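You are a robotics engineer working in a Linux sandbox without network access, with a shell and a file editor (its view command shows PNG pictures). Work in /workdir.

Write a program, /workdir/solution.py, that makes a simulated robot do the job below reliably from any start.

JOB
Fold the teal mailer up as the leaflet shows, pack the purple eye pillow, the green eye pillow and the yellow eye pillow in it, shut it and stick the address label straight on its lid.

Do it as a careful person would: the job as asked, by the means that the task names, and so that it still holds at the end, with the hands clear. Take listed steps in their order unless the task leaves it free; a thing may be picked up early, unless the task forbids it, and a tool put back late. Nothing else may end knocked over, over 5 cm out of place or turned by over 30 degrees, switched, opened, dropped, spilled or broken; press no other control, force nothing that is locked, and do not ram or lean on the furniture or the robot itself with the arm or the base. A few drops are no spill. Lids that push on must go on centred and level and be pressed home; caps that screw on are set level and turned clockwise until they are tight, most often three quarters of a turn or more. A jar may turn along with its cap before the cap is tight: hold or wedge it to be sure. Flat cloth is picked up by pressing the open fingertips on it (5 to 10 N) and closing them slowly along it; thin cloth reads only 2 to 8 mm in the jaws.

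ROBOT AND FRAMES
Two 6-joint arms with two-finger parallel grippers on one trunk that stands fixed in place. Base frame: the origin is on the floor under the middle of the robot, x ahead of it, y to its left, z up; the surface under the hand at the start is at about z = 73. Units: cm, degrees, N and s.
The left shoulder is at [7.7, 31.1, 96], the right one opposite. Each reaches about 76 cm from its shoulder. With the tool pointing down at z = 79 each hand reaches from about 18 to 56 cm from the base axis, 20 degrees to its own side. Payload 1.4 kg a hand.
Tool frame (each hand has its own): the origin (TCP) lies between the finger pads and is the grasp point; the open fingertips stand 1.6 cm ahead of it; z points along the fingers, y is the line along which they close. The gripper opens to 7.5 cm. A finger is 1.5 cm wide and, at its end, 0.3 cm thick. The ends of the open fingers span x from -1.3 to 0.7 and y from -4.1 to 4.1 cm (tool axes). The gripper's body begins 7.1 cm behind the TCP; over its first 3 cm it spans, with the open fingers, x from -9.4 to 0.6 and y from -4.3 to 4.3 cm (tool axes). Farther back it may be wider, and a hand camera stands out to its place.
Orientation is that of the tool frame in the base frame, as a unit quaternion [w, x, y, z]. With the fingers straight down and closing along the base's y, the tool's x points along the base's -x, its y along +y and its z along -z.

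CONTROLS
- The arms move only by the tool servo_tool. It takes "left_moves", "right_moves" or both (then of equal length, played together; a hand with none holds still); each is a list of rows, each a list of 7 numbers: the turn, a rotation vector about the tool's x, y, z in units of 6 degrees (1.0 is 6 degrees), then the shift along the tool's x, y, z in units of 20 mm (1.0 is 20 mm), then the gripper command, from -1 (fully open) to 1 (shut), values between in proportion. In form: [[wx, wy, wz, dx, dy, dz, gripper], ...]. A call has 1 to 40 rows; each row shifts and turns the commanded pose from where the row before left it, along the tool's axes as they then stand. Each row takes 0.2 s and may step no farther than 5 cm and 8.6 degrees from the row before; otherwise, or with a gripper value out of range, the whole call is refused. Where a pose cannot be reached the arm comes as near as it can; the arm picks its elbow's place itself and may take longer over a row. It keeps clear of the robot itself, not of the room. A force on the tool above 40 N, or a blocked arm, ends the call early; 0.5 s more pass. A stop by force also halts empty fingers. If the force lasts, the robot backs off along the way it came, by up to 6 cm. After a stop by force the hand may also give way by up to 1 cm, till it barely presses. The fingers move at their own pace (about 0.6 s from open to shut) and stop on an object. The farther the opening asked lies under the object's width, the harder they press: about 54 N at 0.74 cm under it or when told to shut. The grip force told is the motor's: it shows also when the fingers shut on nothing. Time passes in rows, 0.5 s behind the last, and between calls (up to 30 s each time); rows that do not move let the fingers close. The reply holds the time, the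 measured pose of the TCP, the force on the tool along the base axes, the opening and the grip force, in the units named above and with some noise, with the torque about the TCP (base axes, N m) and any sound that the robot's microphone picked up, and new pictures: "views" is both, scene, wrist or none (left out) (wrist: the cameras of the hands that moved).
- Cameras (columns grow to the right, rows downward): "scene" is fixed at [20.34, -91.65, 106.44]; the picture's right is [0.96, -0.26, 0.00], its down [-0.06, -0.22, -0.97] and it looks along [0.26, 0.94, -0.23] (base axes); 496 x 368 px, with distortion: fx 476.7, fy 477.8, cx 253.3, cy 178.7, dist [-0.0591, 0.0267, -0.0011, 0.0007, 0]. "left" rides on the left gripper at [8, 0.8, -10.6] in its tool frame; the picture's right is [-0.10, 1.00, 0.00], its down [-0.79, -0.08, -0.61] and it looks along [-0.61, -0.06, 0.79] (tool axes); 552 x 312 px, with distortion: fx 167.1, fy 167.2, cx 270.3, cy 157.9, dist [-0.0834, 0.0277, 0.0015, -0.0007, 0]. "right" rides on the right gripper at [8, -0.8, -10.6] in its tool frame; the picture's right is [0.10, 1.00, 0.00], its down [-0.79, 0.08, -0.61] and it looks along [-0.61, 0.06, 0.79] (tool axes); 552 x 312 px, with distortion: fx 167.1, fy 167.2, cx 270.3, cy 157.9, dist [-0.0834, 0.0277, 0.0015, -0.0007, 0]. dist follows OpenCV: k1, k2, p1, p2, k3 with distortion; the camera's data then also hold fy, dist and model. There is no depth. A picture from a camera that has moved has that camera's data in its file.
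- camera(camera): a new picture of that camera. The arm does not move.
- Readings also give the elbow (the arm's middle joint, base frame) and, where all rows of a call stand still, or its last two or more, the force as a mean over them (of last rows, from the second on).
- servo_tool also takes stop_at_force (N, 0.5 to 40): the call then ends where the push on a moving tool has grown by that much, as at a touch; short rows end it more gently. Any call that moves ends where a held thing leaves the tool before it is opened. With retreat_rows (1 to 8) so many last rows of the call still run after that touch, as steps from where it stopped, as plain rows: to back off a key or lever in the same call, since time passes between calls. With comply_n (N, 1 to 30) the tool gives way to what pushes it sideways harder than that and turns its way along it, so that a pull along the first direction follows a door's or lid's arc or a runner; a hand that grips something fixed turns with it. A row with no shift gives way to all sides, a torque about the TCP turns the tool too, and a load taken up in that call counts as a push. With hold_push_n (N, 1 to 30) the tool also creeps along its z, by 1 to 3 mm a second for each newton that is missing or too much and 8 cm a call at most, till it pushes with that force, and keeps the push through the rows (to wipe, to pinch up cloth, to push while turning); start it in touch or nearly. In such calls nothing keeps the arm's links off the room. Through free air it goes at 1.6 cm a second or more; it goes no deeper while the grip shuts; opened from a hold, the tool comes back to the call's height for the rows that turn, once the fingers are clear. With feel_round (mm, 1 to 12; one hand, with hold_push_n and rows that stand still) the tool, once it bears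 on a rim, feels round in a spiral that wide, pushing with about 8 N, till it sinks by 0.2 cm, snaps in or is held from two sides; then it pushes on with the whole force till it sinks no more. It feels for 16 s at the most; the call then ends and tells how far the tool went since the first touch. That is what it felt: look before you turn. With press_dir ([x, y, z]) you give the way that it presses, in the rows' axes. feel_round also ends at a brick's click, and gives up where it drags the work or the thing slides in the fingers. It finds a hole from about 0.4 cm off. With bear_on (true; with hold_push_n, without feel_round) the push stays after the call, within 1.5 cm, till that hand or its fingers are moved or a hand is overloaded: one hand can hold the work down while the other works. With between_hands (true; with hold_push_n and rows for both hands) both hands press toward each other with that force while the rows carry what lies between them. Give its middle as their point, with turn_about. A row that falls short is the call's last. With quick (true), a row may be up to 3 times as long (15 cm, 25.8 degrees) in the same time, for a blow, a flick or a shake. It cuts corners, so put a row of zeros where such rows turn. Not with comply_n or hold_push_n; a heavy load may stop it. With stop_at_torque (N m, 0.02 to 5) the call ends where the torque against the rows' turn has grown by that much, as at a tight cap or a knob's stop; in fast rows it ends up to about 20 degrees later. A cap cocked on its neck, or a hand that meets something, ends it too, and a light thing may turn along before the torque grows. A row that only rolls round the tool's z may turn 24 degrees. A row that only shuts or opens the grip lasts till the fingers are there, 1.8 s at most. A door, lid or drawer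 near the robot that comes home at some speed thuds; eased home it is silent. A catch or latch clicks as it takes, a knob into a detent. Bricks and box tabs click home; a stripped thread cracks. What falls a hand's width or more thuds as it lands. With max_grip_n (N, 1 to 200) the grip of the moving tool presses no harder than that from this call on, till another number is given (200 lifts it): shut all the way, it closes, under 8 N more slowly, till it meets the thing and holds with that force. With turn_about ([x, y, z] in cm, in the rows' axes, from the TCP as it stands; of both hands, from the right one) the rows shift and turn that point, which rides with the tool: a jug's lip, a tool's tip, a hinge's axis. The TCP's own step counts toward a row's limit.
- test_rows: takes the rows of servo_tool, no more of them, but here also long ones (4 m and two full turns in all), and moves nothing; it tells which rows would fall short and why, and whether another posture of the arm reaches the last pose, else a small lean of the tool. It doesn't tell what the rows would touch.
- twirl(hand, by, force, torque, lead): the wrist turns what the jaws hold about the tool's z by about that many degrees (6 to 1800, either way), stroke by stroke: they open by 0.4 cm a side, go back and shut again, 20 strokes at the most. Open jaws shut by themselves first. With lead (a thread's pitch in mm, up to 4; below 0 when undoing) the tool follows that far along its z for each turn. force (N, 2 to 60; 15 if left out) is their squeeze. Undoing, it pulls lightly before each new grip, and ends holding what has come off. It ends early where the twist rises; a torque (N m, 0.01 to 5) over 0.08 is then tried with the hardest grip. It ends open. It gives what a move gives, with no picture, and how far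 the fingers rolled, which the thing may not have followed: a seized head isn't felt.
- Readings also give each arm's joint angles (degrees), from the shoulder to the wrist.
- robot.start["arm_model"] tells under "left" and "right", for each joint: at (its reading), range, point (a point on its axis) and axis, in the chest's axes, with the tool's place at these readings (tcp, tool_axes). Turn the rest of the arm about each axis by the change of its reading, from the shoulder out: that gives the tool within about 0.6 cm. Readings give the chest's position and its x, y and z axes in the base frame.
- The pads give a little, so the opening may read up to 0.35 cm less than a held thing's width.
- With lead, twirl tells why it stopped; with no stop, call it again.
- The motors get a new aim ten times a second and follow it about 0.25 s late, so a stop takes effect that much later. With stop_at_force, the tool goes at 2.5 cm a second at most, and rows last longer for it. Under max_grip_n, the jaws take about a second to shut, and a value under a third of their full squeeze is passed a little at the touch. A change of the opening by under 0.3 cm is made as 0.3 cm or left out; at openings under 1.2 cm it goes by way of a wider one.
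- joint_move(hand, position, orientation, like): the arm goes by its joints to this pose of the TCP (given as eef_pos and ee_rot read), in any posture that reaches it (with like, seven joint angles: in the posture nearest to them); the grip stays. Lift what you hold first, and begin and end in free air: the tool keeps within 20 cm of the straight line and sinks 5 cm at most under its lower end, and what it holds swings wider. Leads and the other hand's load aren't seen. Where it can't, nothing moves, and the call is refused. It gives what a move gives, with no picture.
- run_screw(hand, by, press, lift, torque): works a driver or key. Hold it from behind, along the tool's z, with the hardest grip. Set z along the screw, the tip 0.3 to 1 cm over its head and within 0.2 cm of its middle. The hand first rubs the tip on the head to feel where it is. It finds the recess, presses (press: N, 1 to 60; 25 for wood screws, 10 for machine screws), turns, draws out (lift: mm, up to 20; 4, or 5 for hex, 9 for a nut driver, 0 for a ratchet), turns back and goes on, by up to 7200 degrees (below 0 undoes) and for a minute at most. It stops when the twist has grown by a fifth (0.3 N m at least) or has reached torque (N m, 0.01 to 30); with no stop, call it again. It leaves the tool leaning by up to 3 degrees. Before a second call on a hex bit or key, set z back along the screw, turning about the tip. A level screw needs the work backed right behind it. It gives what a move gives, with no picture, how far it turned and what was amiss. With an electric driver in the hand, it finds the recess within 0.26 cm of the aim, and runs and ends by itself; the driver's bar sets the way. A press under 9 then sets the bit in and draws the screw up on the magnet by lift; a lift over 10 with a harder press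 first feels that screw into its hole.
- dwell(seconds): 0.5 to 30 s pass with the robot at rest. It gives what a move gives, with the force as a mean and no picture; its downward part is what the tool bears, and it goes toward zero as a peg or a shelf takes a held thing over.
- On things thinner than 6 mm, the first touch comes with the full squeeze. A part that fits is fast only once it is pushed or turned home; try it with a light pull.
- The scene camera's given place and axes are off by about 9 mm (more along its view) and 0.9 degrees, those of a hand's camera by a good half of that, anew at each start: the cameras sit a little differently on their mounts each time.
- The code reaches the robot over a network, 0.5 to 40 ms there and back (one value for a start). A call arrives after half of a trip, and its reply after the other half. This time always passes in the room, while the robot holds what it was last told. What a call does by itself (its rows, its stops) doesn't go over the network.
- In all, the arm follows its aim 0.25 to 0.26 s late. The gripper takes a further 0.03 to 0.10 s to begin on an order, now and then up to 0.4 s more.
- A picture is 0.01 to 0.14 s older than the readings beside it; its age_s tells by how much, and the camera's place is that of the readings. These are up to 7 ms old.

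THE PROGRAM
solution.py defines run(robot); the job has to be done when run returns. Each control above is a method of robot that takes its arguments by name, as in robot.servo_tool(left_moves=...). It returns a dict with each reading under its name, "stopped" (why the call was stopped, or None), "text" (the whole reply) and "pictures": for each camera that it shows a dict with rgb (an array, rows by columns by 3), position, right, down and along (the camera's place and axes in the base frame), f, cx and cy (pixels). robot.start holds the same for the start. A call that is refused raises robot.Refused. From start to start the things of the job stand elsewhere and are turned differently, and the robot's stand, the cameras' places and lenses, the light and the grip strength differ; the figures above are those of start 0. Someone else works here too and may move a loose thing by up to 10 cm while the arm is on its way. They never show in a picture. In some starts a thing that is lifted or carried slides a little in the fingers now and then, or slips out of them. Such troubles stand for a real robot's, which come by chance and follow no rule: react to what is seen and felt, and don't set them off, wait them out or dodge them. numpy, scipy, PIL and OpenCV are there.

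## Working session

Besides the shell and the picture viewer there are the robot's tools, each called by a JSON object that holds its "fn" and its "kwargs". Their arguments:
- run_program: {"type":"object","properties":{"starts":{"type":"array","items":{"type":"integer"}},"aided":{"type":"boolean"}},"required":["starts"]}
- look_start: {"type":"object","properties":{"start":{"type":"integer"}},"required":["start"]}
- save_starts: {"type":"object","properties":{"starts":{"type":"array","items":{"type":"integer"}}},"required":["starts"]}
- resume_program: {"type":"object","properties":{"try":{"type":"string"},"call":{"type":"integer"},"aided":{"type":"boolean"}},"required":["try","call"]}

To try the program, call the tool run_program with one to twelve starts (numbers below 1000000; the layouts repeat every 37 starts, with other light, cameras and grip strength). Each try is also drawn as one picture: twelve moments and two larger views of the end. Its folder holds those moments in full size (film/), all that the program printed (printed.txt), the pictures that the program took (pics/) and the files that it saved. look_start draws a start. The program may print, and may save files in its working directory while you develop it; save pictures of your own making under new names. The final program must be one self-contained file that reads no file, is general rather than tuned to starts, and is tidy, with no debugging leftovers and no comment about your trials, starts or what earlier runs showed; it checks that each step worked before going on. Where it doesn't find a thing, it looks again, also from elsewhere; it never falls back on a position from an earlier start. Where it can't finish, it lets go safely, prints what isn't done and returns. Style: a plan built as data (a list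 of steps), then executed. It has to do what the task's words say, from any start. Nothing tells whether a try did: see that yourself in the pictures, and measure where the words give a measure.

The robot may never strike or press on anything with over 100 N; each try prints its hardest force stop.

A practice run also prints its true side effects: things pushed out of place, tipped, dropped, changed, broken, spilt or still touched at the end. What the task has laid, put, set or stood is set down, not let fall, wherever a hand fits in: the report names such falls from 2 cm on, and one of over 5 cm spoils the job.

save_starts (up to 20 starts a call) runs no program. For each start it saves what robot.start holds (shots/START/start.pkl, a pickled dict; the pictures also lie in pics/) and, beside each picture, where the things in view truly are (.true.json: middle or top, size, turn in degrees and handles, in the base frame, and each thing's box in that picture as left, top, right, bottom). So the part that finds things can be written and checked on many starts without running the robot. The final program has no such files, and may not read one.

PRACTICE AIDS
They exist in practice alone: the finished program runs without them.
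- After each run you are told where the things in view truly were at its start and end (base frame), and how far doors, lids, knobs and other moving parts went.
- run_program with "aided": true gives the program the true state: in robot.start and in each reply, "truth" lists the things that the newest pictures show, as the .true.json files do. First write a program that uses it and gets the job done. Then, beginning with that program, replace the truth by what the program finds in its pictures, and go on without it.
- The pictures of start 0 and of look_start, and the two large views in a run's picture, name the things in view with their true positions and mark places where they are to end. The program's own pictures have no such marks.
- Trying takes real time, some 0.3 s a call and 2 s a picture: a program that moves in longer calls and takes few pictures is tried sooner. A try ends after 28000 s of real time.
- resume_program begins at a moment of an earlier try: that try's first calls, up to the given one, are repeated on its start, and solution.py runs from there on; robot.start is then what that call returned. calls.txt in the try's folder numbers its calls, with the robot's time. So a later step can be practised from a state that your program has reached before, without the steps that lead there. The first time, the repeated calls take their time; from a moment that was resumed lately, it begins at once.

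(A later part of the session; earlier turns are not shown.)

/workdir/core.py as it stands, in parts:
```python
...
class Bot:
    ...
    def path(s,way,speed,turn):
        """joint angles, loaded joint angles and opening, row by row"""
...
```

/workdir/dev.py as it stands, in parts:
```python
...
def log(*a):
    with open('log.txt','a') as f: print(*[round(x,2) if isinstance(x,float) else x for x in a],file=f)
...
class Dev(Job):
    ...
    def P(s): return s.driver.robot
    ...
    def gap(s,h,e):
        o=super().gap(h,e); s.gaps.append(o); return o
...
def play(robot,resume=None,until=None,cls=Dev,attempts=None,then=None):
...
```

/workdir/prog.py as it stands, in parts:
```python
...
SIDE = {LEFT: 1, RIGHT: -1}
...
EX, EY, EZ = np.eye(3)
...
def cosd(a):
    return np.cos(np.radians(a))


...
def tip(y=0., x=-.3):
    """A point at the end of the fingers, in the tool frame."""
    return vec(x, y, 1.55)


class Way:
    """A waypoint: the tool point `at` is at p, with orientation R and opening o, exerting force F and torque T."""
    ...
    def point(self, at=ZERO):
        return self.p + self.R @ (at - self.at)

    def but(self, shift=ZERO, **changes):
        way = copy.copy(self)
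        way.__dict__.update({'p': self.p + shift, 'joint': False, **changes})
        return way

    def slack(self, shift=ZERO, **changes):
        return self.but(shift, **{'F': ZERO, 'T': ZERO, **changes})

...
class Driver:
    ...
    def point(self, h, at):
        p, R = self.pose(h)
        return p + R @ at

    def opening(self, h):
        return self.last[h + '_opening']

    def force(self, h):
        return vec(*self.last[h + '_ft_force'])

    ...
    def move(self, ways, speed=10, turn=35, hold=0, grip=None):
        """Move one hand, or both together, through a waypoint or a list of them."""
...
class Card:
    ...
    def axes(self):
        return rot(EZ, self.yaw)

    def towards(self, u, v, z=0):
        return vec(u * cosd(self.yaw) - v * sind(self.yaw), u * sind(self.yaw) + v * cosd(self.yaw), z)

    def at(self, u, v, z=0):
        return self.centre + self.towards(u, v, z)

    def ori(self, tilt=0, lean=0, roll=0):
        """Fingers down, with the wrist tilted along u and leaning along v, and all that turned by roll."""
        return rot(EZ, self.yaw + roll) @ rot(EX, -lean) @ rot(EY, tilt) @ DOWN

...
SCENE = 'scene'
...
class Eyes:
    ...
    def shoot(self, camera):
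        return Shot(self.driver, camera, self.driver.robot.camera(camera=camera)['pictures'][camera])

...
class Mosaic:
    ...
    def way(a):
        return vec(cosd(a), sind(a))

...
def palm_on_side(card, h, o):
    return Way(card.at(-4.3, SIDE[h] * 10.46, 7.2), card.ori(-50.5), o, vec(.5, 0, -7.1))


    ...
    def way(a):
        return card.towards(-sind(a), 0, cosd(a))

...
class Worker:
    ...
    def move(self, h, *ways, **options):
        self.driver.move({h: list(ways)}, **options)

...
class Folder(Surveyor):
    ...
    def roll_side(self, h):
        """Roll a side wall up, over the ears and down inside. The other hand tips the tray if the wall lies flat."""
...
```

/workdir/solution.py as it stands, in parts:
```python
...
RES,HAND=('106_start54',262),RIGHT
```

```bash
cd /workdir; cat src/2_arms* src/1_geom*
```

```text
# ---------------------------------------------------------------- the arms

STIFFNESS = vec(80, 80, 80, 10, 10, 10)
PLAY = vec(.22, .32, .3, .28, .3, .25)
RANGE = vec((-148, 173), (-88, 118), (22, 175), (-88, 88), (2, 178), (-118, 118))
UPPER, FORE, LINK, WRIST = 26.4, vec(-6, 0, 24.5), 7.39, vec(4.4, 0, 16.63)
FINGER, PALM, MOTOR, CAMERA, JOINT, FOREARM, UPPER_ARM = range(7)
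# Spread of the errors of joint zeros, tool shift and turn, shoulder shift and turn, and joint scales.
ERROR_SPREAD = np.repeat([3, .1, .3, .7, .6, .8], [6, 3, 3, 3, 3, 6])


def hand_balls(opening, side):
    """Balls (x, y, z, radius, part) that fill the hand, in the tool frame."""
    balls = []
    for z, back, thick in ((1.3, -.9, .35), (0, -1.6, .6), (-1.5, -2.6, 1), (-3, -4, 1.4), (-4.5, -5.6, 1.9),
                           (-6, -7.6, 2.4)):
        r = max(thick / 2, .3)
        balls += [(x, k * (opening + thick) / 2, z, r, FINGER)
                  for k in (-1, 1) for x in np.linspace(back + r, .6 - r, max(2, int((.6 - back) / 1.2)))]
    balls += [(x, y, -8.6, 1.6, PALM) for x in (-7.9, -5.5, -3.3, -.9) for y in (-3.3, -1.1, 1.1, 3.3)]
    balls += [(-4.4, 0, z, 3, MOTOR) for z in (-12, -14.5, -17, -19)]
    balls += [(x, 0, -11, 1, CAMERA) for x in (0, 2, 4, 6)] + [(8.5, .8 * side, -11.2, 1.8, CAMERA)]
    return np.array(balls)


class Arm:
    """Kinematics of one arm, both as its motors read it and as it truly stands."""

    def __init__(self, chest, hand):
        self.side = SIDE[hand]
        self.base = vec(*chest) + vec(6, 30 * self.side, 0)
        self.errors, self.offset, self.load = np.zeros(len(ERROR_SPREAD)), ZERO, np.zeros((0, 5))

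    def chain(self, q):
        """Tool place and orientation as read, and a point on and the direction of each joint's axis."""
        q, k = np.moveaxis(q, -1, 0), self.side
        R1 = rot(EZ, -k * q[0])
        R2, R3, R4 = (R1 @ rot(EY, a) for a in np.cumsum(q[1:4], 0))
        R = R4 @ rot(EX, k * (90 - q[4])) @ rot(EZ, -k * q[5])
        P2 = self.base + 2 * R1[..., 0]
        P3 = P2 + UPPER * R2[..., 2]
        P4 = P3 + R3 @ FORE
        P5 = P4 + LINK * R4[..., 2]
        points = np.stack([P2 * 0 + self.base, P2, P3, P4, P5, P5], -2)
        axes = np.stack([-k * R1[..., 2], R1[..., 1], R1[..., 1], R1[..., 1], -k * R4[..., 0], -k * R[..., 2]], -2)
        return P5 + R @ WRIST, R, points, axes

    def inverse(self, p, R):
        """The joint angles at which the tool is read at this pose."""
        C, k, fore = p - R @ WRIST - self.base, self.side, norm(FORE)
        yaw = np.degrees(np.arctan2(C[..., 1], C[..., 0]))
        M = rot(EZ, -yaw) @ R
        pitch = np.degrees(np.arctan2(M[..., 0, 2], M[..., 2, 2]) + np.pi / 4) % 360 - 45
        r, z = norm(C[..., :2]) - 2 - LINK * sind(pitch), C[..., 2] - LINK * cosd(pitch)
        bend = np.arccos(np.clip((r * r + z * z - UPPER ** 2 - fore ** 2) / (2 * UPPER * fore), -1, 1))
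        q2 = np.degrees(np.arctan2(r, z) - np.arctan2(fore * np.sin(bend), UPPER + fore * np.cos(bend)))
        q3 = np.degrees(bend - np.arctan2(FORE[0], FORE[2]))
        q5 = 90 + k * np.degrees(np.arcsin(np.clip(M[..., 1, 2], -1, 1)))
        q6 = -k * np.degrees(np.arctan2(M[..., 1, 0], M[..., 1, 1]))
        return np.stack([-k * yaw, q2, q3, pitch - q2 - q3, q5, q6], -1)

    def true(self, q, errors=None):
        """Where the tool truly is at these joint readings."""
        e, offset = (self.errors, self.offset) if errors is None else (errors, ZERO)
        p, R = self.chain(q + e[:6] + e[18:] * (q - vec(30, 40, 95, 40, 90, 0)) / 57)[:2]
        lean, foot = from_rotvec(np.radians(e[15:18])), self.base - 4.1 * EZ
        R = lean @ R
        return foot + offset + e[12:15] + (p - foot) @ lean.T + R @ e[6:9], R @ from_rotvec(np.radians(e[9:12]))

    def solve(self, p, R):
        """The joint readings at which the tool truly has this pose."""
        aim_p, aim_R = p, R
        for _ in range(5):
            q = self.inverse(aim_p, aim_R)
            got_p, got_R = self.true(q)
            aim_p, aim_R = aim_p + p - got_p, R @ flip(got_R) @ aim_R
        return q

    def nearest(self, p, R, at=ZERO):
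        """As solve, but within the joints' ranges: the tool point `at` keeps its place and the orientation gives."""
        q, low, high = self.solve(p, R), RANGE[:, 0] + 2.5, RANGE[:, 1] - 2.5
        if ((q >= low) & (q <= high)).all():
            return q
        for _ in range(12):
            q = np.clip(q, low, high)
            (got_p, got_R), (points, axes) = self.true(q), self.chain(q)[2:]
            place = got_p + got_R @ at
            miss = np.concatenate([p + R @ at - place, 2 * to_rotvec(R @ flip(got_R))], -1)
            J = np.concatenate([np.cross(axes, place[..., None, :] - points), 2 * axes], -1)
            free = np.ones(q.shape, bool)
            for _ in range(3):
                K = J * free[..., None]
                step = np.linalg.solve(K @ flip(K) + .02 * np.eye(6), K @ miss[..., None])[..., 0]
                free &= ~((q <= low) & (step < 0) | (q >= high) & (step > 0))
            q = q + np.clip(np.degrees(step) * free, -15, 15)
        return np.clip(q, low, high)

    def joints(self, way):
        return self.nearest(way.point(), way.R, way.at)

    def miss(self, q, way):
        """By how many cm and degrees the tool misses a waypoint."""
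        p, R = self.true(q)
        return norm(way.p - p - R @ way.at), np.degrees(norm(to_rotvec(way.R @ R.T)))

    @staticmethod
    def margin(q):
        return np.minimum(q - RANGE[:, 0], RANGE[:, 1] - q).min(-1)

    def sag(self, q, way, share):
        """How far the soft joints must be commanded beyond q to exert that share of a waypoint's load."""
        p, R, points, axes = self.chain(q)
        levers = np.cross(axes, (p + R @ way.at)[..., None, :] - points) / 100
        return np.degrees((levers @ way.F + axes @ way.T) * share / STIFFNESS)

    def balls(self, q, opening):
        """Centres, radii and parts of balls that fill the arm."""
        p, R = self.true(q)
        points, axes = (np.moveaxis(a, -2, 0)[..., None, :] for a in self.chain(q)[2:])
        hand, t = np.r_[hand_balls(opening, self.side), self.load], np.linspace(0, 1, 8)[:, None]
        along = unit(points[3] - points[2])
        knee = points[2] + along * 1.4 + np.cross(along, axes[2]) * 5.8
        centres = [p[..., None, :] + hand[:, :3] @ flip(R), points[4] + self.side * 5.45 * axes[4], points[3],
                   knee + (points[3] - knee) * t, points[1] + (points[2] - points[1]) * t]
        return (np.concatenate(centres, -2), np.r_[hand[:, 3], 3.4, 4, [3.3] * 8, [3.8] * 8],
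                np.r_[hand[:, 4], JOINT, JOINT, [FOREARM] * 8, [UPPER_ARM] * 8])


def clearance(balls, other=None, card=None, blocks=None, fingers=False):
    """Room to spare at each posture, by obstacle. The fingers may touch the card unless `fingers` is set."""
    C, r, part = balls
    room = {'table': np.where(part > FINGER, C[..., 2] - 1.2, 999) - TABLE,
            'shelf': np.hypot(np.maximum(C[..., 0] - 16.5, 0), np.maximum(C[..., 2] - 83.4, 0)) - 1.8,
            'shoulder': norm(np.maximum(np.abs(np.abs(C) - vec(8, 30, 90)) - vec(7, 5, 9), 0)) - 1.2}
    room['shelf'][..., part >= FOREARM] = room['shoulder'][..., part >= JOINT] = 99
    if other is not None:
        room['arm'] = (norm(C[..., None, :] - other[0]) - other[1]).min(-1) - 2.2
    if card is not None:
        room['card'] = np.where(fingers | (part > FINGER), card.query(C)[0] - .5, 99)
    for name, block in (blocks or {}).items():
        room[name] = block.distance(C) - block.room
    return {name: (d - r).min(-1) for name, d in room.items()}


class Driver:
    """Leads the arms through waypoints, allowing for their calibration, softness and friction."""

    def __init__(self, robot):
        self.robot, self.last, self.clicks, self.adrift = robot, robot.start, 0, set()
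        self.arm = {h: Arm(robot.start['chest position'], h) for h in HANDS}
        self.command, self.way, self.aim, self.lead, self.trim = {}, {}, {}, {}, {}
        for h in HANDS:
            self.restart(h, self.opening(h))

    def reading(self, h):
        return vec(*self.last[h + '_eef_pos']), Rotation.from_quat(np.roll(self.last[h + '_ee_rot'], -1)).as_matrix()

    def q(self, h):
        return self.arm[h].inverse(*self.reading(h))

    def pose(self, h):
        return self.arm[h].true(self.q(h))

    def point(self, h, at):
        p, R = self.pose(h)
        return p + R @ at

    def opening(self, h):
        return self.last[h + '_opening']

    def force(self, h):
        return vec(*self.last[h + '_ft_force'])

    def balls(self, h):
        return self.arm[h].balls(self.q(h), self.opening(h))

    def restart(self, h, opening):
        """Go on from where the arm is."""
        self.command[h], self.aim[h], self.way[h] = self.reading(h), self.q(h), Way(*self.pose(h), opening)
        self.lead[h], self.trim[h] = np.zeros(6), np.zeros(6)

    def recalibrate(self, h, errors):
        self.arm[h].errors = errors
        self.way[h] = Way(*self.arm[h].true(self.aim[h]), self.way[h].o)

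    def set_offset(self, h, offset):
        self.way[h], self.arm[h].offset = self.way[h].but(offset - self.arm[h].offset), offset

    def heard(self, reply):
        self.last = reply
        self.clicks += reply['text'].count('click')
        return reply

    def wait(self, seconds):
        self.heard(self.robot.dwell(seconds=seconds))

    def leg(self, h, end, q_end, rows):
        """The poses to command, row by row, on the way to the next waypoint."""
        arm, start, t = self.arm[h], self.way[h], np.arange(1, rows + 1)[:, None] / rows
        if end.joint:
            Q, self.trim[h] = self.aim[h] + (q_end - self.aim[h]) * t, np.zeros(6)
        else:
            R = start.R @ from_rotvec(to_rotvec(start.R.T @ end.R) * t)
            Q = arm.nearest(start.point(end.at) * (1 - t) + end.p * t - R @ end.at, R, end.at)
        lead = []
        for step in np.diff(Q, axis=0, prepend=[self.aim[h]]):
            self.lead[h] = np.clip(self.lead[h] + 1.5 * step, -PLAY, PLAY)
            lead.append(self.lead[h])
        self.way[h], self.aim[h] = end, q_end
        places, turns = arm.chain(Q + lead + self.trim[h] + arm.sag(Q, start, 1 - t) + arm.sag(Q, end, t))[:2]
        return [(p, R, end.o) for p, R in zip(places, turns)]

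    def goals(self, ways, speed, turn):
        ends = {h: [self.arm[h].joints(w) for w in ws] for h, ws in ways.items()}
        for h, ws in ways.items():
            if any((self.arm[h].miss(q, w) > vec(1.5, 25)).any() for q, w in zip(ends[h], ws)):
                raise Trouble(f'the {h} hand cannot reach')
        goals = {h: [] for h in ways}
        for i in range(len(next(iter(ways.values())))):
            seconds = .2
            for h, ws in ways.items():
                a, b = self.way[h], ws[i]
                seconds = max(seconds, np.abs(ends[h][i] - self.aim[h]).max() / max(turn, 40), norm(b.F - a.F) / 20,
                              norm(b.p - a.point(b.at)) / speed, np.degrees(norm(to_rotvec(a.R.T @ b.R))) / turn)
            for h, ws in ways.items():
                end = ws[i].but(o=self.way[h].o if ws[i].o is None else ws[i].o, joint=ws[i].joint)
                goals[h] += self.leg(h, end, ends[h][i], int(np.ceil(seconds * 5 - 1e-3)))
        return goals

    def rows(self, goals):
        """The servo rows that lead through these commanded poses, and the goal that each row serves."""
        rows, now, serves = {h: [] for h in goals}, dict(self.command), []
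        for i in range(len(next(iter(goals.values())))):
            steps = {h: (g[i][0] - now[h][0], to_rotvec(now[h][1].T @ g[i][1])) for h, g in goals.items()}
            n = int(max(max(norm(d) / 4.8, np.degrees(norm(w)) / 8.4) for d, w in steps.values())) + 1
            serves += [i] * n
            for h, (d, w) in steps.items():
                grip = np.clip(1 - goals[h][i][2] / 3.75, -1, 1)
                rows[h] += [np.r_[np.degrees(w) / 6 / n, d @ now[h][1] @ from_rotvec(w * j / n) / n / 2, grip].tolist()
                            for j in range(n)]
                now[h] = goals[h][i][:2]
        return rows, serves

    def move(self, ways, speed=10, turn=35, hold=0, grip=None):
        """Move one hand, or both together, through a waypoint or a list of them."""
        ways = {h: w if isinstance(w, list) else [w] for h, w in ways.items()}
        goals = {h: g + g[-1:] * hold for h, g in self.goals(ways, speed, turn).items()}
        for _ in range(6):
            stop, done = self.play(goals, {'max_grip_n': grip} if grip else {})
            if not stop:
                self.command.update({h: g[-1][:2] for h, g in goals.items()})
                return self.synchronise(*self.adrift)
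            if 'held thing' not in stop:
                break
            # Card that slides through the fingers on purpose ends the call too: play the remaining rows.
            goals = {h: g[done:] for h, g in goals.items()}
            self.command.update({h: g[0][:2] for h, g in goals.items()})
            self.synchronise(*HANDS)
        self.wait(1)
        for h in HANDS:
            self.restart(h, self.way[h].o)
        self.synchronise(*HANDS)
        raise Trouble(stop)

    def play(self, goals, options):
        """Gives the reason, if the rows were cut short, and the goal at which that was."""
        rows, serves = self.rows(goals)
        for first in range(0, len(serves), 40):
            part = {h + '_moves': r[first:first + 40] for h, r in rows.items()}
            reply = self.heard(self.robot.servo_tool(**part, **options))
            stop = reply['stopped'] or ('a pose is out of reach' if 'out of reach' in reply['text'] else '')
            if stop:
                row = re.search(r'row (\d+)', stop)
                return stop, serves[min(first + int(row[1]) - 1 if row else first, len(serves) - 1)]
        return None, None

    def synchronise(self, *hands):
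        """Rows are steps from the commanded pose, which is unknown after a stop: give that pose outright."""
        for h in hands:
            p, R = self.command[h]
            try:
                self.heard(self.robot.joint_move(hand=h, position=p.tolist(), like=self.last[h + '_joint angles'],
                                                 orientation=np.roll(Rotation.from_matrix(R).as_quat(), 1).tolist()))
                self.adrift.discard(h)
            except self.robot.Refused:
                self.adrift.add(h)

    def settle(self, h, tolerance=.15):
        """Trim away what the hand has come to rest off its waypoint."""
        way = self.way[h]
        for _ in range(3):
            miss, twist = self.arm[h].miss(self.q(h), Way(*self.arm[h].true(self.aim[h])))
            if miss < tolerance and twist < 6 * tolerance:
                break
            self.trim[h] = self.trim[h] + self.aim[h] - self.q(h)
            self.move({h: way.but()})


"""Fold the teal mailer, pack the three eye pillows in it, shut it and label it.

The flat mailer first serves as a calibration pattern for the arms and cameras. From then on a hinged model of the
card is fitted to the pictures after each step. Lengths are in cm, angles in degrees and forces in N.
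"""
import collections
import contextlib
import copy
import itertools
import re

import cv2
import numpy as np
from scipy.optimize import minimize
from scipy.spatial import cKDTree
from scipy.spatial.transform import Rotation

TABLE = 73.0
LEFT, RIGHT = HANDS = 'left', 'right'
SIDE = {LEFT: 1, RIGHT: -1}
OTHER = {LEFT: RIGHT, RIGHT: LEFT}
EX, EY, EZ = np.eye(3)
ZERO = np.zeros(3)
DOWN = np.diag([-1., 1, -1])


class Trouble(Exception):
    """A step did not work."""


# ---------------------------------------------------------------- geometry

def vec(*values):
    return np.array(values, float)


def sind(a):
    return np.sin(np.radians(a))


def cosd(a):
    return np.cos(np.radians(a))


def norm(v):
    return np.linalg.norm(v, axis=-1)


def unit(v):
    v = np.asarray(v, float)
    return v / (norm(v)[..., None] + 1e-12)


def wrap(a, period=360):
    return (a + period / 2) % period - period / 2


def ramp(x, *pairs):
    """The polyline through x0, y0, x1, y1, ... at x."""
    return np.interp(x, pairs[::2], pairs[1::2])


def from_rotvec(v):
    return Rotation.from_rotvec(np.array(v, float)).as_matrix()


def to_rotvec(R):
    return Rotation.from_matrix(R).as_rotvec()


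def rot(axis, degrees):
    return from_rotvec(np.multiply.outer(np.radians(degrees), unit(axis)))


def flip(R):
    return np.swapaxes(R, -1, -2)


def apply(R, v):
    return (R @ np.asarray(v, float)[..., None])[..., 0]


def frame(z, x=None, y=None):
    """The orientation with this z axis whose x (or y) axis lies nearest to the one given."""
    z = unit(z)
    y = unit(np.cross(z, x) if y is None else y - z * (y @ z))
    return np.column_stack([np.cross(y, z), y, z])


def tip(y=0., x=-.3):
    """A point at the end of the fingers, in the tool frame."""
    return vec(x, y, 1.55)


class Way:
    """A waypoint: the tool point `at` is at p, with orientation R and opening o, exerting force F and torque T."""

    def __init__(self, p, R, o=None, at=ZERO, F=ZERO, T=ZERO, joint=False):
        self.p, self.R, self.o, self.at, self.F, self.T, self.joint = p, R, o, at, F, T, joint

    def point(self, at=ZERO):
        return self.p + self.R @ (at - self.at)

    def but(self, shift=ZERO, **changes):
        way = copy.copy(self)
        way.__dict__.update({'p': self.p + shift, 'joint': False, **changes})
        return way

    def slack(self, shift=ZERO, **changes):
        return self.but(shift, **{'F': ZERO, 'T': ZERO, **changes})

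    def turned(self, about, R):
        return self.but(p=about + R @ (self.p - about), R=R @ self.R)


class Block:
    """An obstacle, to be passed at a distance of `room`."""

    def __init__(self, centre, yaw, size, room=1.):
        self.centre, self.yaw, self.half, self.room = vec(*centre), yaw, vec(*size) / 2, room
        self.R = rot(EZ, yaw)

    def distance(self, points):
        d = np.abs((points - self.centre) @ self.R) - self.half
        return norm(np.maximum(d, 0)) + np.minimum(d.max(-1), 0)
```

```bash
cd /workdir; cat dev.py; cat lk.py S.sh K.sh L.sh; cat P.py
```

```text
"""Development wrapper: logging, truth comparison, resuming."""
import sys,pickle,glob,time,traceback,os
sys.path.insert(0,'/workdir')
import prog
from prog import *
np.set_printoptions(precision=1,suppress=True,linewidth=200)
TRUE={'front':'front wall','back':'back wall','lid':'lid','tuck':'tuck flap'}
for w in HANDS: TRUE.update({f'{w} front ear':w+' front ear',f'{w} back ear':w+' back ear',f'{w} outer':w+' outer wall',f'{w} top':w+' wall top',f'{w} inner':w+' inner wall',f'{w} wing':w+' lid wing'})
def short(n): return n if ' ' not in n else n[0].upper()+''.join(w[0] for w in n.split()[1:])
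def log(*a):
    with open('log.txt','a') as f: print(*[round(x,2) if isinstance(x,float) else x for x in a],file=f)
class Proxy:
    loud=30
    def __init__(s,robot,n=0): s.r=robot; s.start=robot.start; s.Refused=robot.Refused; s.n=n; s.truth={}; s.pillows=[]; s.pics=0; s.clock=robot.start['clock']; s.said=set(); s.was={}
    def __getattr__(s,name):
        def call(**k):
            s.n+=1; r=getattr(s.r,name)(**k); s.clock=r.get('clock',s.clock); s.pics+=len(r.get('pictures') or ()) if name=='camera' else 0
            if name=='camera':
                T=r.get('truth') or []; T=T['things'] if isinstance(T,dict) else T
                s.truth.update({t['name'].replace('teal mailer ',''):t for t in T}); s.pillows=[t for t in T if t['name']=='eye pillow']
                for t in T:
                    if t['name'] in('address label','foam insert') and 'centre' in t:
                        if norm(vec(*t['centre'])-s.was.setdefault(t['name'],t['centre']))>.5: log('    MOVED',t['name'],s.was[t['name']],t['centre']); s.was[t['name']]=t['centre']
            if r.get('stopped'): log('    STOP',r['stopped'][:70],'of',len(k.get('left_moves') or k.get('right_moves') or ()))
            for h in HANDS:
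                if name=='servo_tool' and h+'_moves' in k and norm(vec(*r[h+'_ft_force']))>s.loud: log(f'    force[{s.n}]',h,vec(*r[h+'_ft_force']).round())
            for l in r['text'].split('\n'):
                if any(w in l for w in('leant','click','thud','crack','out of reach','fell short','struck')) and l not in s.said: log('    !!',l[:130]); s.said.add(l)
            return r
        return call
class Dev(Job):
    gauge=None; extra=True
    @property
    def P(s): return s.driver.robot
    def true_place(s):
        m=s.P.truth.get('teal mailer')
        if m and s.gauge:
            e,t=s.gauge; return np.r_[e[:2]+(rot(EZ,e[2]-t[2])@vec(*(vec(*m['centre'][:2])-t[:2]),0))[:2],wrap(m['yaw']+90+e[2]-t[2])]
    def to_mine(s,p):
        e,t=s.gauge; return vec(*e[:2],0)+rot(EZ,e[2]-t[2])@(vec(*p)-vec(*t[:2],0))
    def survey(s):
        super().survey(); m=s.P.truth.get('teal mailer')
        if m: s.gauge=s.card.place(),vec(*m['centre'][:2],m['yaw']+90)
        log('   card',s.card.place(),'true',s.gauge and s.gauge[1],{n:(*b.centre[:2].round().astype(int).tolist(),round(b.yaw)) for n,b in s.blocks.items()})
    def choose_sites(s): super().choose_sites(); log('   sites',{k:v.tolist() for k,v in s.sites.items()})
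    def views(s,*cams): s.P.truth={}; s.seen=super().views(*cams); return s.seen
    def look(s,*hands,aim=None,**k):
        before,unsure,rivals=s.card,dict(s.unsure),s.rivals; t0=time.process_time(); ok=super().look(*hands,aim=aim,**k); T=s.P.truth; tp=s.true_place(); f=prog.LAST[0]
        ang={n:T[k]['now'] for n,k in TRUE.items() if k in T}
        txt=' '.join(f'{short(n)}={ang[n]:.0f}'+(f'({s.card.angle[n]:.0f})' if abs(ang[n]-s.card.angle[n])>3.5 else '') if n in ang else f'{short(n)}=?{s.card.angle[n]:.0f}' for n in NAMES[1:] if (abs(ang[n])>3 or abs(s.card.angle[n])>3 if n in ang else not T and abs(s.card.angle[n])>3) and not(n in ang and 'top' in n or n in ang and abs(ang[n]-90)<6 and abs(s.card.angle[n]-90)<6 and n in TRAY and s.card.angle[n.split()[0]+' outer' if ' ' in n else 'left outer']>80))
        tilt=T.get('teal mailer',{}).get('tilt',0)
        log(f'   look#{s.P.pics-len(s.seen)}',''.join(h[0] for h in hands),'' if ok else 'UNSEEN',f'{f.matched}/{f.missed}',s.card.place(),'err' if tp is not None else '',(s.card.place()-tp) if tp is not None else '',f'tilt {tilt}' if tilt>1 else '',txt,('off '+str(s.arm[aim].offset)) if aim and norm(s.arm[aim].offset)>.25 else '')
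        pickle.dump(dict(card=before,rivals=rivals,unsure=unsure,after=s.card,views=[pack(v) for v in s.seen],fitted=[(v.p,v.R) for v in f.views],true=(tp,ang)),open(f'look{s.P.pics-len(s.seen):03d}.pkl','wb'))
        return ok
    def note(s,tag,*hands,cams=(SCENE,)):
        """extra pictures and the true state, without the program learning from them"""
        s.P.truth={}; n=s.P.pics
        for c in cams: s.eyes.shoot(c)
        T=s.P.truth; log(f'   note#{n}',tag,s.true_place(),T.get('teal mailer',{}).get('tilt'),' '.join(f'{short(n)}={T[k]["now"]:.0f}' for n,k in TRUE.items() if k in T and abs(T[k]['now'])>3 and not(n in TRAY and abs(T[k]['now']-90)<(3 if 'ear' in n or 'left' in n else 0.0))))
        for h in hands: w=s.way[h]; log('      ',h,'err',s.driver.point(h,w.at)-w.p,'rot',np.degrees(to_rotvec(s.driver.pose(h)[1]@w.R.T)),'o',s.driver.opening(h),'F',vec(*s.driver.last[h+'_ft_force']).round(),*(('q',s.driver.q(h).round()) if Arm.margin(s.driver.q(h))<10 else ()))
    def trace(s,step,*args,cams=(SCENE,RIGHT),skip=0):
        move=s.driver.move; n=[0]
        def traced(ways,*a,**k):
            move(ways,*a,**k); n[0]+=1
            if n[0]>skip: s.note(f'{step} {n[0]}',*ways,cams=cams)
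        s.driver.move=traced
        try: getattr(s,step)(*args)
        except Trouble as e: log('  TROUBLE',e)
        finally: del s.driver.move
    def gap(s,h,e):
        o=super().gap(h,e); s.gaps.append(o); return o
    def hold_down(s,*a):
        super().hold_down(*a); w=s.way[RIGHT]; log('   pin err',s.driver.point(RIGHT,w.at)-w.p)
    def pinch_up(s,h,way,*a):
        ok=super().pinch_up(h,way,*a); log('   pinch',ok,s.gaps); s.gaps=[]; return ok
    def route(s,h,goal,opening):
        v=super().route(h,goal,opening)
        if prog.LAST[1]>.3: log('   route short',prog.LAST[1])
        return v
    def see_pillow(s,c):
        ok=super().see_pillow(c); b=s.blocks[c]; t=min(s.P.pillows,key=lambda t:norm(s.to_mine(t['centre'])-b.centre),default=None) if s.gauge else None
        log(f'   pillow#{s.P.pics-1}',c,ok,b.centre,round(b.yaw),*(('err',b.centre-s.to_mine(t['centre']),round(wrap(b.yaw-t['yaw']-90,180)),'tilt',t['tilt']) if t else ())); return ok
    def see_label(s):
        ok=super().see_label(); b=s.blocks['label']; t=s.P.truth.get('address label')
        log(f'   label#{s.P.pics-1}',ok,b.centre,round(b.yaw),*(('err',b.centre-s.to_mine(t['centre']),round(wrap(b.yaw-t['yaw']-90,180))) if t and s.gauge else ())); return ok
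    def carry_pillow(s,c,way,goal): ok=super().carry_pillow(c,way,goal); log('   carried',c,way.p,'->',goal.p,ok,s.gaps); s.gaps=[]; return ok
    def latch_side(s,h):
        s.note('rolled',h,cams=(SCENE,h)); super().latch_side(h); log('   latch',s.gaps,s.way[h].F); s.gaps=[]; s.note('latched',h,cams=(SCENE,h))
    def see_hold(s):
        h=s.held[RIGHT]; ok=super().see_hold(); log(f'   hold#{s.P.pics-1}',bool(ok),vec(*h),'->',vec(*s.held[RIGHT]),'label',{k:v for k,v in s.P.truth.get('address label',{}).items() if k in('yaw','tilt')}); return ok
    def check_label(s):
        try: super().check_label()
        finally:
            t,f=s.P.truth.get('address label'),prog.LAST[2]; o=on_lid(s.card,0)
            log(f'   LABEL#{s.P.pics-1}',f and((f.centre-o)@s.card.axes(),f.yaw),'true',t and s.gauge and((s.to_mine(t['centre'])-o)@s.card.axes(),round(wrap(t['yaw']+90+s.gauge[0][2]-s.gauge[1][2]-s.card.yaw,180),1),t['tilt'],t['foot_top_z']))
    def drag(s,c): log('   drag',c); super().drag(c)
def pack(v):
    v=copy.copy(v); v.rgb=np.float16(v.rgb); v.coarse=None; return v
def unpack(v):
    v=copy.copy(v); v.rgb=np.float32(v.rgb); return v
def find_label(*a,f=prog.find_label): prog.LAST[2]=f(*a); return prog.LAST[2]
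prog.find_label=find_label
prog.LAST=[None,0,None]; _track=prog.track
def track(*a): prog.LAST[0]=_track(*a); return prog.LAST[0]
prog.track=track
def dump(job,where):
    P=job.driver.robot; keep=job.driver.last; job.driver.robot=None; job.seen=None; job.driver.last={k:v for k,v in keep.items() if k not in('pictures','truth')}
    pickle.dump((job.__dict__,where),open(f'state{P.n:04d}.pkl','wb')); job.driver.robot=P; job.driver.last=keep
def play(robot,resume=None,until=None,cls=Dev,attempts=None,then=None):
    where=(0,0); t0=time.time()
    if resume:
        d,n=resume; job=cls.__new__(cls); job.__dict__,where=pickle.load(open(glob.glob(f'/workdir/runs/{d}/state{n:04d}.pkl')[0],'rb')); job.driver.robot=Proxy(robot,n)
    else: job=cls(Proxy(robot))
    job.gaps=[]; P=job.driver.robot; job.driver.__dict__.setdefault('adrift',set()); job.__dict__.setdefault('rivals',[])
    if resume: job.driver.last=robot.start if 'left_eef_pos' in robot.start else job.driver.last
    if then: return then(job)
    for i,(name,steps,after,done) in enumerate(PLAN):
        if i<where[0]: continue
        if until is not None and i>until: break
        for attempt in range(attempts or ATTEMPTS):
            j=0
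            try:
                if attempt: log('  RECOVER'); job.recover()
                if attempt and done and job.bent(*done): log('  done already'); break
                for j,(step,*args) in enumerate(steps+after):
                    if not attempt and (i,j)<where: continue
                    dump(job,(i,j)); log(f'[{P.n}] t={P.clock:.0f} {i}.{j}',step,*[a for a in args if isinstance(a,str)]); job.gaps=[]; P.said=set()
                    getattr(job,step)(*args)
                    if job.gaps: log('   gaps',job.gaps)
                break
            except (Trouble,robot.Refused) as e:
                log('  TROUBLE',e,job.gaps); job.extra and job.note('trouble',cams=(SCENE,*HANDS))
                if j>=len(steps): job.recover(); break
            except Exception: log(traceback.format_exc()); print('crash',name); return
        else: print('gave up:',name); log('GAVE UP',round(time.time()-t0),'s real'); return
    dump(job,(i,0)); job.extra and job.note('end',cams=(SCENE,)); log(f'[{P.n}] END t={P.clock:.0f}',round(time.time()-t0),'s real')
import re,glob,sys
for d in sorted(glob.glob(f'runs/{sys.argv[1]}_start*')):
    h=None; out=[]; cur=''
    for l in open(d+'/log.txt'):
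        m=re.match(r'\[(\d+)\].*lock_side (\w)',l)
        if m: h=m[2].upper(); cur+=f'\n   {h}@{m[1]}:'
        if h and ('rolled' in l or 'latched' in l):
            a={k:v for k,v in re.findall(r'(\w+)=(-?\d+)',l)}; s='/'.join(a.get(h+k,'90') for k in 'oti')
            cur+=(' | #'+re.search(r'#(\d+)',l)[1]+' '+s) if 'rolled' in l else ' > '+s
        if 'latch [' in l: cur+=' '+re.search(r'\[(.*?)\]',l)[1].split(',')[0]+'@'+l.split()[-1].strip('-.]')
        if h and 'click' in l: cur+=' CLICK'
        if h and 'STOP' in l and 'held' not in l: cur+=' STOP'+('b' if 'blocked' in l else 'f')+l.split('(')[1][0]
    print(d[-7:],cur)
# S.sh run : one line per start + troubles
for d in /workdir/runs/$1_start*; do echo "== ${d##*_}"; grep -E "^\[|TROUBLE|STOP|GAVE|Error|!!|force\[|short" $d/log.txt | awk '/^\[/{last=$0; if($0~/END/)print; next} {if(last!=""){print last; last=""} print}' | sed 's/  */ /g; s/ (the readings.*//; s/the force on the tool passed its limit at//; s/stopped in //' | cut -c1-${W:-130}; done
# K.sh run start... : the lock_side parts of the logs, short
r=$1; shift
for s in "$@"; do echo "== $s"; awk '/^\[/{on=($0~/lock_side/)} /RECOVER/{on=1} on' runs/${r}_start$s/log.txt | grep -v "held thing\|^ *gaps" | sed 's/  */ /g; s/\[ /[/g; s/-0\. /0 /g; s/ 0\. / 0 /g; s/\[0\. /[0 /g; s/-0\.\]/0]/g; s/ 0\.\]/ 0]/g; s/\. / /g; s/\.\]/]/g; s/ err \[[^]]*\] rot \[[^]]*\]//; s/ off \[.*//; s/stopped in //; s/the force on the tool passed its limit//; s/; the commanded pose//; s/ [0-9]*\/[0-9]* \[/ [/; s/ err \[[^]]*\]//; s/\(note#[0-9]* [a-z]*\) \[[^]]*\]/\1/; s/\(note#[0-9]* [a-z]*\) None/\1/' | awk '/^ (left|right) o /{printf "%s",$0; next} {printf "\n%s",$0}' | cut -c1-${W:-170}; done
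# L.sh run start from-regex [n]
f=$(ls -d /workdir/runs/$1_start$2)/log.txt; sed -n "/${3:-.}/,\$p" $f | sed 's/  */ /g; s/\[ /[/g; s/-0\. /0 /g; s/ 0\. / 0 /g; s/\[0\. /[0 /g; s/-0\.\]/0]/g; s/ 0\.\]/ 0]/g' | cut -c1-${W:-170} | head -${4:-300}
import sys; sys.path.insert(0,'/workdir')
from dev import *
def run(robot): play(robot)
```

```bash
cd /workdir; cat runs/107*/log.txt | cut -c1-170; python3 lk.py 106; cat solution.py | tail -3; cat src/3_card*
```

```text
   look#0 r  187/33 [ 42.2   0.4 -14.9] err [-0.2  0.2  0.7]  front=87 back=91 Lfe=88 Lbe=88(92) Lw=11(18) 
    rolled 90.4 99.0 42.8 o 3.02 g 1.3 F [-1. -1.  4.] e [0.3 0.1 0.6] clk 0
    closed 90.3 77.1 91.4 o 1.53 g 30.9 F [-1. -1. -0.] e [0.2 0.4 0. ] clk 0
    unjam 90.0 70.4 109.7 o 0.85 g 54.5 F [ 0.  1. -2.] e [-0.   0.  -0.6] clk 0
    -- 10 7 open 89.9 69.3 109.3 o 1.36 g 0.3 F [-0.  0. -2.] e [-0.2 -0.1 -0.6] clk 0
    load 89.9 69.4 109.2 o 1.36 g 0.2 F [-1. -0. 12.] e [-0.2 -0.   0. ] clk 0
    shut 90.4 68.7 109.9 o 1.04 g 6.2 F [-0. -2. 12.] e [-0.2  0.   0. ] clk 0
    more 90.4 68.8 109.9 o 1.04 g 5.9 F [ 1. -2. 25.] e [-0.5 -0.2 -0.3] clk 0
    -- 14 7 open 89.9 69.4 109.3 o 1.43 g 0.0 F [-0. -1.  2.] e [-0.1  0.3  0.2] clk 0
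    load 89.9 69.4 109.2 o 1.43 g 0.1 F [ 0. -1. 14.] e [-0.2  0.1 -0. ] clk 0
    !! heard: click, click
    shut 89.7 80.4 100.0 o 0.94 g 8.1 F [-1. -0. 13.] e [-0.1 -0.1 -0.2] clk 2
    more 89.7 83.8 96.5 o 0.94 g 8.4 F [-0. -0. 22.] e [-0.3 -0.3 -0.4] clk 2
    pulled 89.7 84.3 96.1 o 0.85 g 55.1 F [ 1.  2. -4.] e [-0.2 -0.1 -0.7] clk 2
    -- 18 7 open 89.6 83.6 95.7 o 1.36 g 0.2 F [ 0.  1. -0.] e [-0.3 -0.  -0.2] clk 2
    load 89.6 90.4 90.0 o 1.36 g 0.1 F [-1. -2. 18.] e [-0.4 -0.1 -0.3] clk 2
    shut 90.4 90.5 89.9 o 0.91 g 21.1 F [ 1. -1. 19.] e [-0.4 -0.2 -0.3] clk 2
    more 90.4 90.5 89.9 o 0.91 g 20.8 F [ 0. -1. 24.] e [-0.6 -0.5 -0.5] clk 2
    -- 14 12 open 89.6 90.6 88.7 o 1.41 g 0.0 F [-1. -0.  2.] e [-0.2  0.  -0.1] clk 2
    load 89.6 90.6 88.7 o 1.4 g 0.0 F [ 0.  2. 12.] e [-0.4 -0.1 -0.3] clk 2
    shut 90.1 91.2 89.2 o 0.92 g 10.9 F [ 0. -0. 15.] e [-0.4 -0.1 -0.3] clk 2
    more 90.1 91.2 89.2 o 0.92 g 11.1 F [-1. -0. 22.] e [-0.5 -0.4 -0.4] clk 2
    -- 20 12 open 89.6 90.9 88.5 o 1.43 g 0.3 F [-0. -1.  1.] e [-0.2 -0.  -0.1] clk 2
    load 89.6 90.9 88.5 o 1.41 g 0.1 F [ 0.  1. 19.] e [-0.4 -0.2 -0.4] clk 2
    shut 90.4 91.6 88.9 o 0.92 g 14.5 F [-0. -0. 21.] e [-0.4 -0.3 -0.4] clk 2
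    more 90.3 91.6 88.9 o 0.92 g 13.9 F [ 0.  0. 24.] e [-0.5 -0.5 -0.5] clk 2
    -- 10 5 open 89.6 91.2 88.1 o 1.41 g 0.0 F [-1.  2.  3.] e [-0.3  0.1 -0.1] clk 2
    load 89.6 91.2 88.1 o 1.41 g 0.0 F [-0.  0. 10.] e [-0.3 -0.1 -0.2] clk 2
    shut 90.0 91.9 88.6 o 0.94 g 6.5 F [-0. -1. 10.] e [-0.3 -0.2 -0.2] clk 2
    more 90.0 91.9 88.6 o 0.94 g 6.4 F [ 1. -1. 24.] e [-0.5 -0.3 -0.4] clk 2
    -- 25 20 open 89.6 91.6 87.7 o 1.46 g 0.0 F [-2.  0.  3.] e [-0.2  0.  -0.1] clk 2
    load 89.6 91.6 87.7 o 1.44 g 0.2 F [ 0. -1. 24.] e [-0.5 -0.4 -0.5] clk 2
    shut 90.4 92.1 88.3 o 0.9 g 32.5 F [-1. -2. 25.] e [-0.6 -0.4 -0.5] clk 2
    more 90.4 92.1 88.3 o 0.9 g 32.9 F [ 1. -2. 23.] e [-0.5 -0.5 -0.5] clk 2
start40 
   R@246: | #86 90/59/83 0.84@25 > 90/70/110 | #92 88/43/108 CLICK 0.84@25 > 90/84/96
   L@312: | #100 90/99/35 1.48@14 > 90/70/105 | #108 90/70/80 0.0@0 > 90/67/90 | #114 90/73/83 STOPbl STOPfr
start41 
   R@249: | #91 90/99/38 1.63@25 > 90/69/110 | #97 90/-6/124 0.89@30 > 90/70/110 | #105 88/52/101 STOPfl CLICK
   L@346: | #111 90/100/38 CLICK 1.63@25 > 90/90/90
start44 
   R@315: | #118 90/72/68 0.87@25 > 90/69/109 | #124 88/57/94 0.84@25 > 90/69/110 | #130 88/56/96 0.84@20 > 90/69/110
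   R@431: | #150 75/42/76 0.0@0 > 75/40/80 | #158 83/-5/128 3.72@0 > 86/-4/132 | #166 88/-3/137 3.34@0 > 89/90/141
start46 
   R@292: | #105 90/99/41 CLICK 1.56@20 > 90/91/89
   L@331: | #113 90/99/46 1.54@20 > 90/69/110 | #119 90/70/83 0.86@25 > 90/69/110 | #125 90/69/83 0.86@25 > 90/69/110
   L@426: | #139 90/70/79 0.0@0 > 90/64/90 | #145 90/69/83 0.86@20 > 90/69/109 | #151 90/69/83 0.86@20 > 90/69/110
   L@512: | #165 90/66/86 CLICK 0.89@20 > 90/90/90
start47 
   R@250: | #91 90/99/42 STOPfl | #95 90/70/108 CLICK 1.58@25 > 90/91/90
   L@310: | #103 90/99/38 1.54@30 > 90/69/109 | #109 90/68/84 STOPfl | #113 90/72/90 0.87@25 > 90/69/109
start48 
   R@263: | #97 90/99/37 CLICK 1.48@30 > 90/92/89
   L@307: | #105 90/100/39 STOPfl | #109 90/64/86 CLICK 1.53@25 > 90/90/90
start50 
   R@257: | #92 26/114/10 0.0@0 > 23/112/13 | #100 72/99/4 0.0@0 > 72/94/11 | #106 85/8/122 3.01@0 > 87/-6/137
   R@354: | #126 41/45/78 0.0@0 > 39/40/84 | #134 12/41/105 0.22@0 > 20/36/91 | #140 14/46/111 0.22@0 > 21/35/90
   R@451: | #160 17/48/112 0.22@0 > 14/40/100 | #166 14/42/103 0.22@0 > 19/33/88 | #172 15/42/103 0.22@0 > 20/34/88
start53 
start54 
   R@262: | #95 90/99/46 1.61@25 > 90/69/110 | #101 88/71/85 0.85@25 > 90/69/110 | #107 88/70/84 0.85@20 > 90/71/109
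start57 
start60 
   R@314: | #117 90/99/41 CLICK 1.4@20 > 90/91/90
   L@353: | #125 90/15/8 0.0@0 > 90/17/8 | #133 90/21/4 0.0@0 > 90/22/11 | #139 90/24/90 0.0@0 > 90/25/10
   L@431: | #153 90/24/90 0.0@0 > 90/25/10 | #161 90/100/36 CLICK 1.64@25 > 90/94/87
start63 
   R@263: | #95 90/99/44 1.62@20 > 90/69/110 STOPfr
   R@342: | #121 90/60/89 0.84@20 > 90/70/110 | #127 90/63/88 CLICK 0.87@25 > 90/91/90
   L@405: | #135 90/47/90 0.09@0 > 90/31/90 | #143 90/99/42 1.68@0 > 90/79/90 | #149 90/70/84 STOPbl
def run(robot):
    play(robot,resume=RES,then=lambda job:exp(job,HAND))
RES,HAND=('106_start54',262),RIGHT
# ---------------------------------------------------------------- the mailer

def card_panels():
    """Parent, a point of the crease, the direction away from it and the outline of each panel of the flat card.

    The origin is the middle of the base; u runs from its front to its back and v to the left.
    """
    def mirrored(half):
        return half + [(u, -v) for u, v in half[::-1]]

    panels = {'base': (None, None, None, mirrored([(-6.65, 10.8), (6.65, 10.8)])),
              'front': ('base', (-6.65, 0), (-1, 0), mirrored([(-6.65, 10.45), (-13.12, 10.45)])),
              'back': ('base', (6.65, 0), (1, 0), mirrored([(6.65, 10.45), (13.16, 10.45)])),
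              'lid': ('back', (13.16, 0), (1, 0), mirrored([(13.16, 9.7), (26.1, 9.7)])),
              'tuck': ('lid', (26.1, 0), (1, 0), mirrored([(26.1, 9.3), (30.3, 9.1), (31.28, 8.67), (31.88, 7.6)]))}
    ear = [(6.9, 10.5), (6.9, 16.1), (7.3, 16.52), (11.3, 16.52), (12.78, 14.1), (12.92, 10.5)]
    wing = [(13.3, 9.7), (14.3, 11.88), (16.5, 13.82), (18.7, 15.04), (23.3, 15.04), (25.2, 9.7)]
    for h, k in SIDE.items():
        for name, parent, v, outline in (
                ('front ear', 'front', 10.5, [(-u, v) for u, v in ear]), ('back ear', 'back', 10.5, ear),
                ('outer', 'base', 10.8, [(-6.7, 10.8), (-6.7, 17.33), (6.7, 17.33), (6.7, 10.8)]),
                ('top', f'{h} outer', 17.33, [(-6.43, 17.33), (-6.43, 18.01), (6.43, 18.01), (6.43, 17.33)]),
                ('inner', f'{h} top', 18.01, [(-6.43, 18.01), (-6.18, 24.27), (6.18, 24.27), (6.43, 18.01)]),
                ('wing', 'lid', 9.7, wing)):
            panels[f'{h} {name}'] = parent, (0, k * v), (0, k), [(u, k * v) for u, v in outline]
    return panels


def outline_samples():
    """Points along the panels' edges: their panel, place, outward direction and the crease that they lie on."""
    samples = []
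    for i, (name, (_, _, _, outline)) in enumerate(PANELS.items()):
        outline = vec(*outline)
        for a, b in zip(outline, np.roll(outline, -1, 0)):
            length, along = norm(b - a), unit(b - a)
            out = vec(along[1], -along[0]) * np.sign((a - outline.mean(0)) @ vec(along[1], -along[0]))
            on = [j for j, (other, (parent, point, away, _)) in enumerate(PANELS.items())
                  if parent and name in (parent, other) and abs(out @ away) > .99 and abs((a - point) @ away) < .2]
            for t in np.linspace(.4, length - .4, int(length / .7)) if length > 1.2 else ():
                u, v = a + t * along
                notch_or_tab = u < -13 and abs(v) < 1.4 or abs(v) > 24 and 2.1 < abs(u) < 5
                if not notch_or_tab:
                    samples.append((i, (u, v, 0), (*out, 0), on[0] if on else -1))
    return [np.array(column) for column in zip(*samples)]


def panel_grid(outline):
    outline = np.float32(outline)
    us, vs = (np.linspace(a, b, int((b - a) / .7) + 2) for a, b in zip(outline.min(0), outline.max(0)))
    return vec(*[(u, v, 0) for u in us for v in vs if cv2.pointPolygonTest(outline, (float(u), float(v)), True) > -.1])


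def ancestors(name):
    return [name] + ancestors(PANELS[name][0]) if name else []


PANELS = card_panels()
NAMES = list(PANELS)
CORNERS = vec(*[[(*o[min(i, len(o) - 1)], 0) for i in range(8)] for *_, o in PANELS.values()])
CARRIES = np.array([[hinge in ancestors(name) for hinge in NAMES] for name in NAMES])
GRIDS = {name: panel_grid(panel[3]) for name, panel in PANELS.items()}
EDGE_PANEL, EDGE_POINT, EDGE_OUT, EDGE_CREASE = outline_samples()


def crease(angle, length, rest=0):
    """The moment, in N cm, that holds a crease of this length at this angle."""
    return length / 42 * np.clip(angle - rest, 0, .33 * angle + 10.7)


class Card:
    """The mailer's place on the table and the angle of each crease."""

    def __init__(self, x, y, yaw):
        self.centre, self.yaw = vec(x, y, TABLE), yaw
        self.angle = dict.fromkeys(PANELS, 0.)

    def copy(self, place=None, angles=()):
        card = Card(*(place if place is not None else self.place()))
        card.angle = {**self.angle, **dict(angles)}
        return card

    def place(self):
        return vec(*self.centre[:2], self.yaw)

    def axes(self):
        return rot(EZ, self.yaw)

    def towards(self, u, v, z=0):
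        return vec(u * cosd(self.yaw) - v * sind(self.yaw), u * sind(self.yaw) + v * cosd(self.yaw), z)

    def at(self, u, v, z=0):
        return self.centre + self.towards(u, v, z)

    def ori(self, tilt=0, lean=0, roll=0):
        """Fingers down, with the wrist tilted along u and leaning along v, and all that turned by roll."""
        return rot(EZ, self.yaw + roll) @ rot(EX, -lean) @ rot(EY, tilt) @ DOWN

    def frames(self, angles=()):
        """For each panel the rotation and shift that take the flat card's coordinates to the base frame."""
        angle, frames = {**self.angle, **dict(angles)}, {'base': (self.axes(), self.centre + .15 * EZ)}
        for name, (parent, point, away, _) in list(PANELS.items())[1:]:
            (R, t), turn, point = frames[parent], rot((away[1], -away[0], 0), angle[name]), vec(*point, 0)
            frames[name] = R @ turn, t + R @ (point - turn @ point)
        return frames

    def on(self, name, u, v, w=0, angles=()):
        R, t = self.frames(angles)[name]
        return t + R @ vec(u, v, w)

    def corners(self):
        R, t = (np.array(a) for a in zip(*self.frames().values()))
        return t[:, None] + CORNERS @ flip(R)

    def cloud(self):
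        return np.vstack([t + GRIDS[name] @ R.T for name, (R, t) in self.frames().items()])

    def raised(self):
        """A search tree of the points that stand off the table, or None."""
        points = self.cloud()
        points = points[points[:, 2] > TABLE + .8]
        return cKDTree(points) if len(points) else None
```

```bash
cd /workdir; cat > X.py <<'E'
import sys; sys.path.insert(0,'/workdir')
from dev import *
def st(job,h,tag):
    job.P.truth={}; job.eyes.shoot(SCENE); T=job.P.truth
    if f'{h} inner wall' not in T or f'{h} wall top' not in T: job.eyes.shoot(h)
    a=[T.get(f'{h} {n}',{}).get('now') for n in('outer wall','wall top','inner wall')]; w=job.way[h]
    tab=-(6.53*cosd(a[0])+.68*cosd(a[0]+a[1])+6.6*cosd(sum(a))) if None not in a else None
    log('   ',tag,*a,'tab',tab and float(tab),'o',job.driver.opening(h),'g',job.driver.last[h+'_grip_force'],'F',(job.driver.force(h)@job.card.axes()).round(),'e',(job.driver.point(h,w.at)-w.p)@job.card.axes(),'clk',job.driver.clicks)
def exp(job,h):
    s=job
    def closing(o, z): return Way(s.card.at(1.9, SIDE[h] * 11, z), s.card.ori(-44), o, tip(SIDE[h] * o / 2))
    s.roll_side(h); st(s,h,'rolled')
    s.move(h, closing(2.6, 3.2), closing(1.7, 3.5), closing(0, 3.8).but(s.card.towards(0, -.5 * SIDE[h])),hold=4, grip=35, speed=2); st(s,h,'closed')
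    if 1.1 < s.gap(h, .9) < 2.3: s.move(h, s.way[h].but(.7 * EZ), hold=4, grip=200); st(s,h,'unjam')
    palm=palm_on_side(s.card,h,1.4); c=s.driver.clicks
    for F in (16,20):
        s.move(h, s.way[h].slack(o=1.4), hold=1)
        s.move(h, palm, speed=4); s.move(h, palm.but(F=-2*EZ), hold=1); st(s,h,'there')
        s.move(h, s.way[h].but(o=0), hold=4, grip=30); st(s,h,'shut')
        s.move(h, s.way[h].but(F=-F*EZ), hold=2); st(s,h,'load')
        for g in (20,14,11,9,7,5,3):
            s.move(h, s.way[h].but(), hold=2, grip=g); st(s,h,f'grip {g}')
        if s.driver.clicks>c: break
    s.move(h, palm.but(F=-18*EZ), hold=3, grip=200); st(s,h,'seated')
def run(robot):
    play(robot,resume=RES,then=lambda job:exp(job,HAND))
E
(cat X.py; echo "RES,HAND=('106_start54',262),RIGHT") > solution.py
```

```text
(no output)
```

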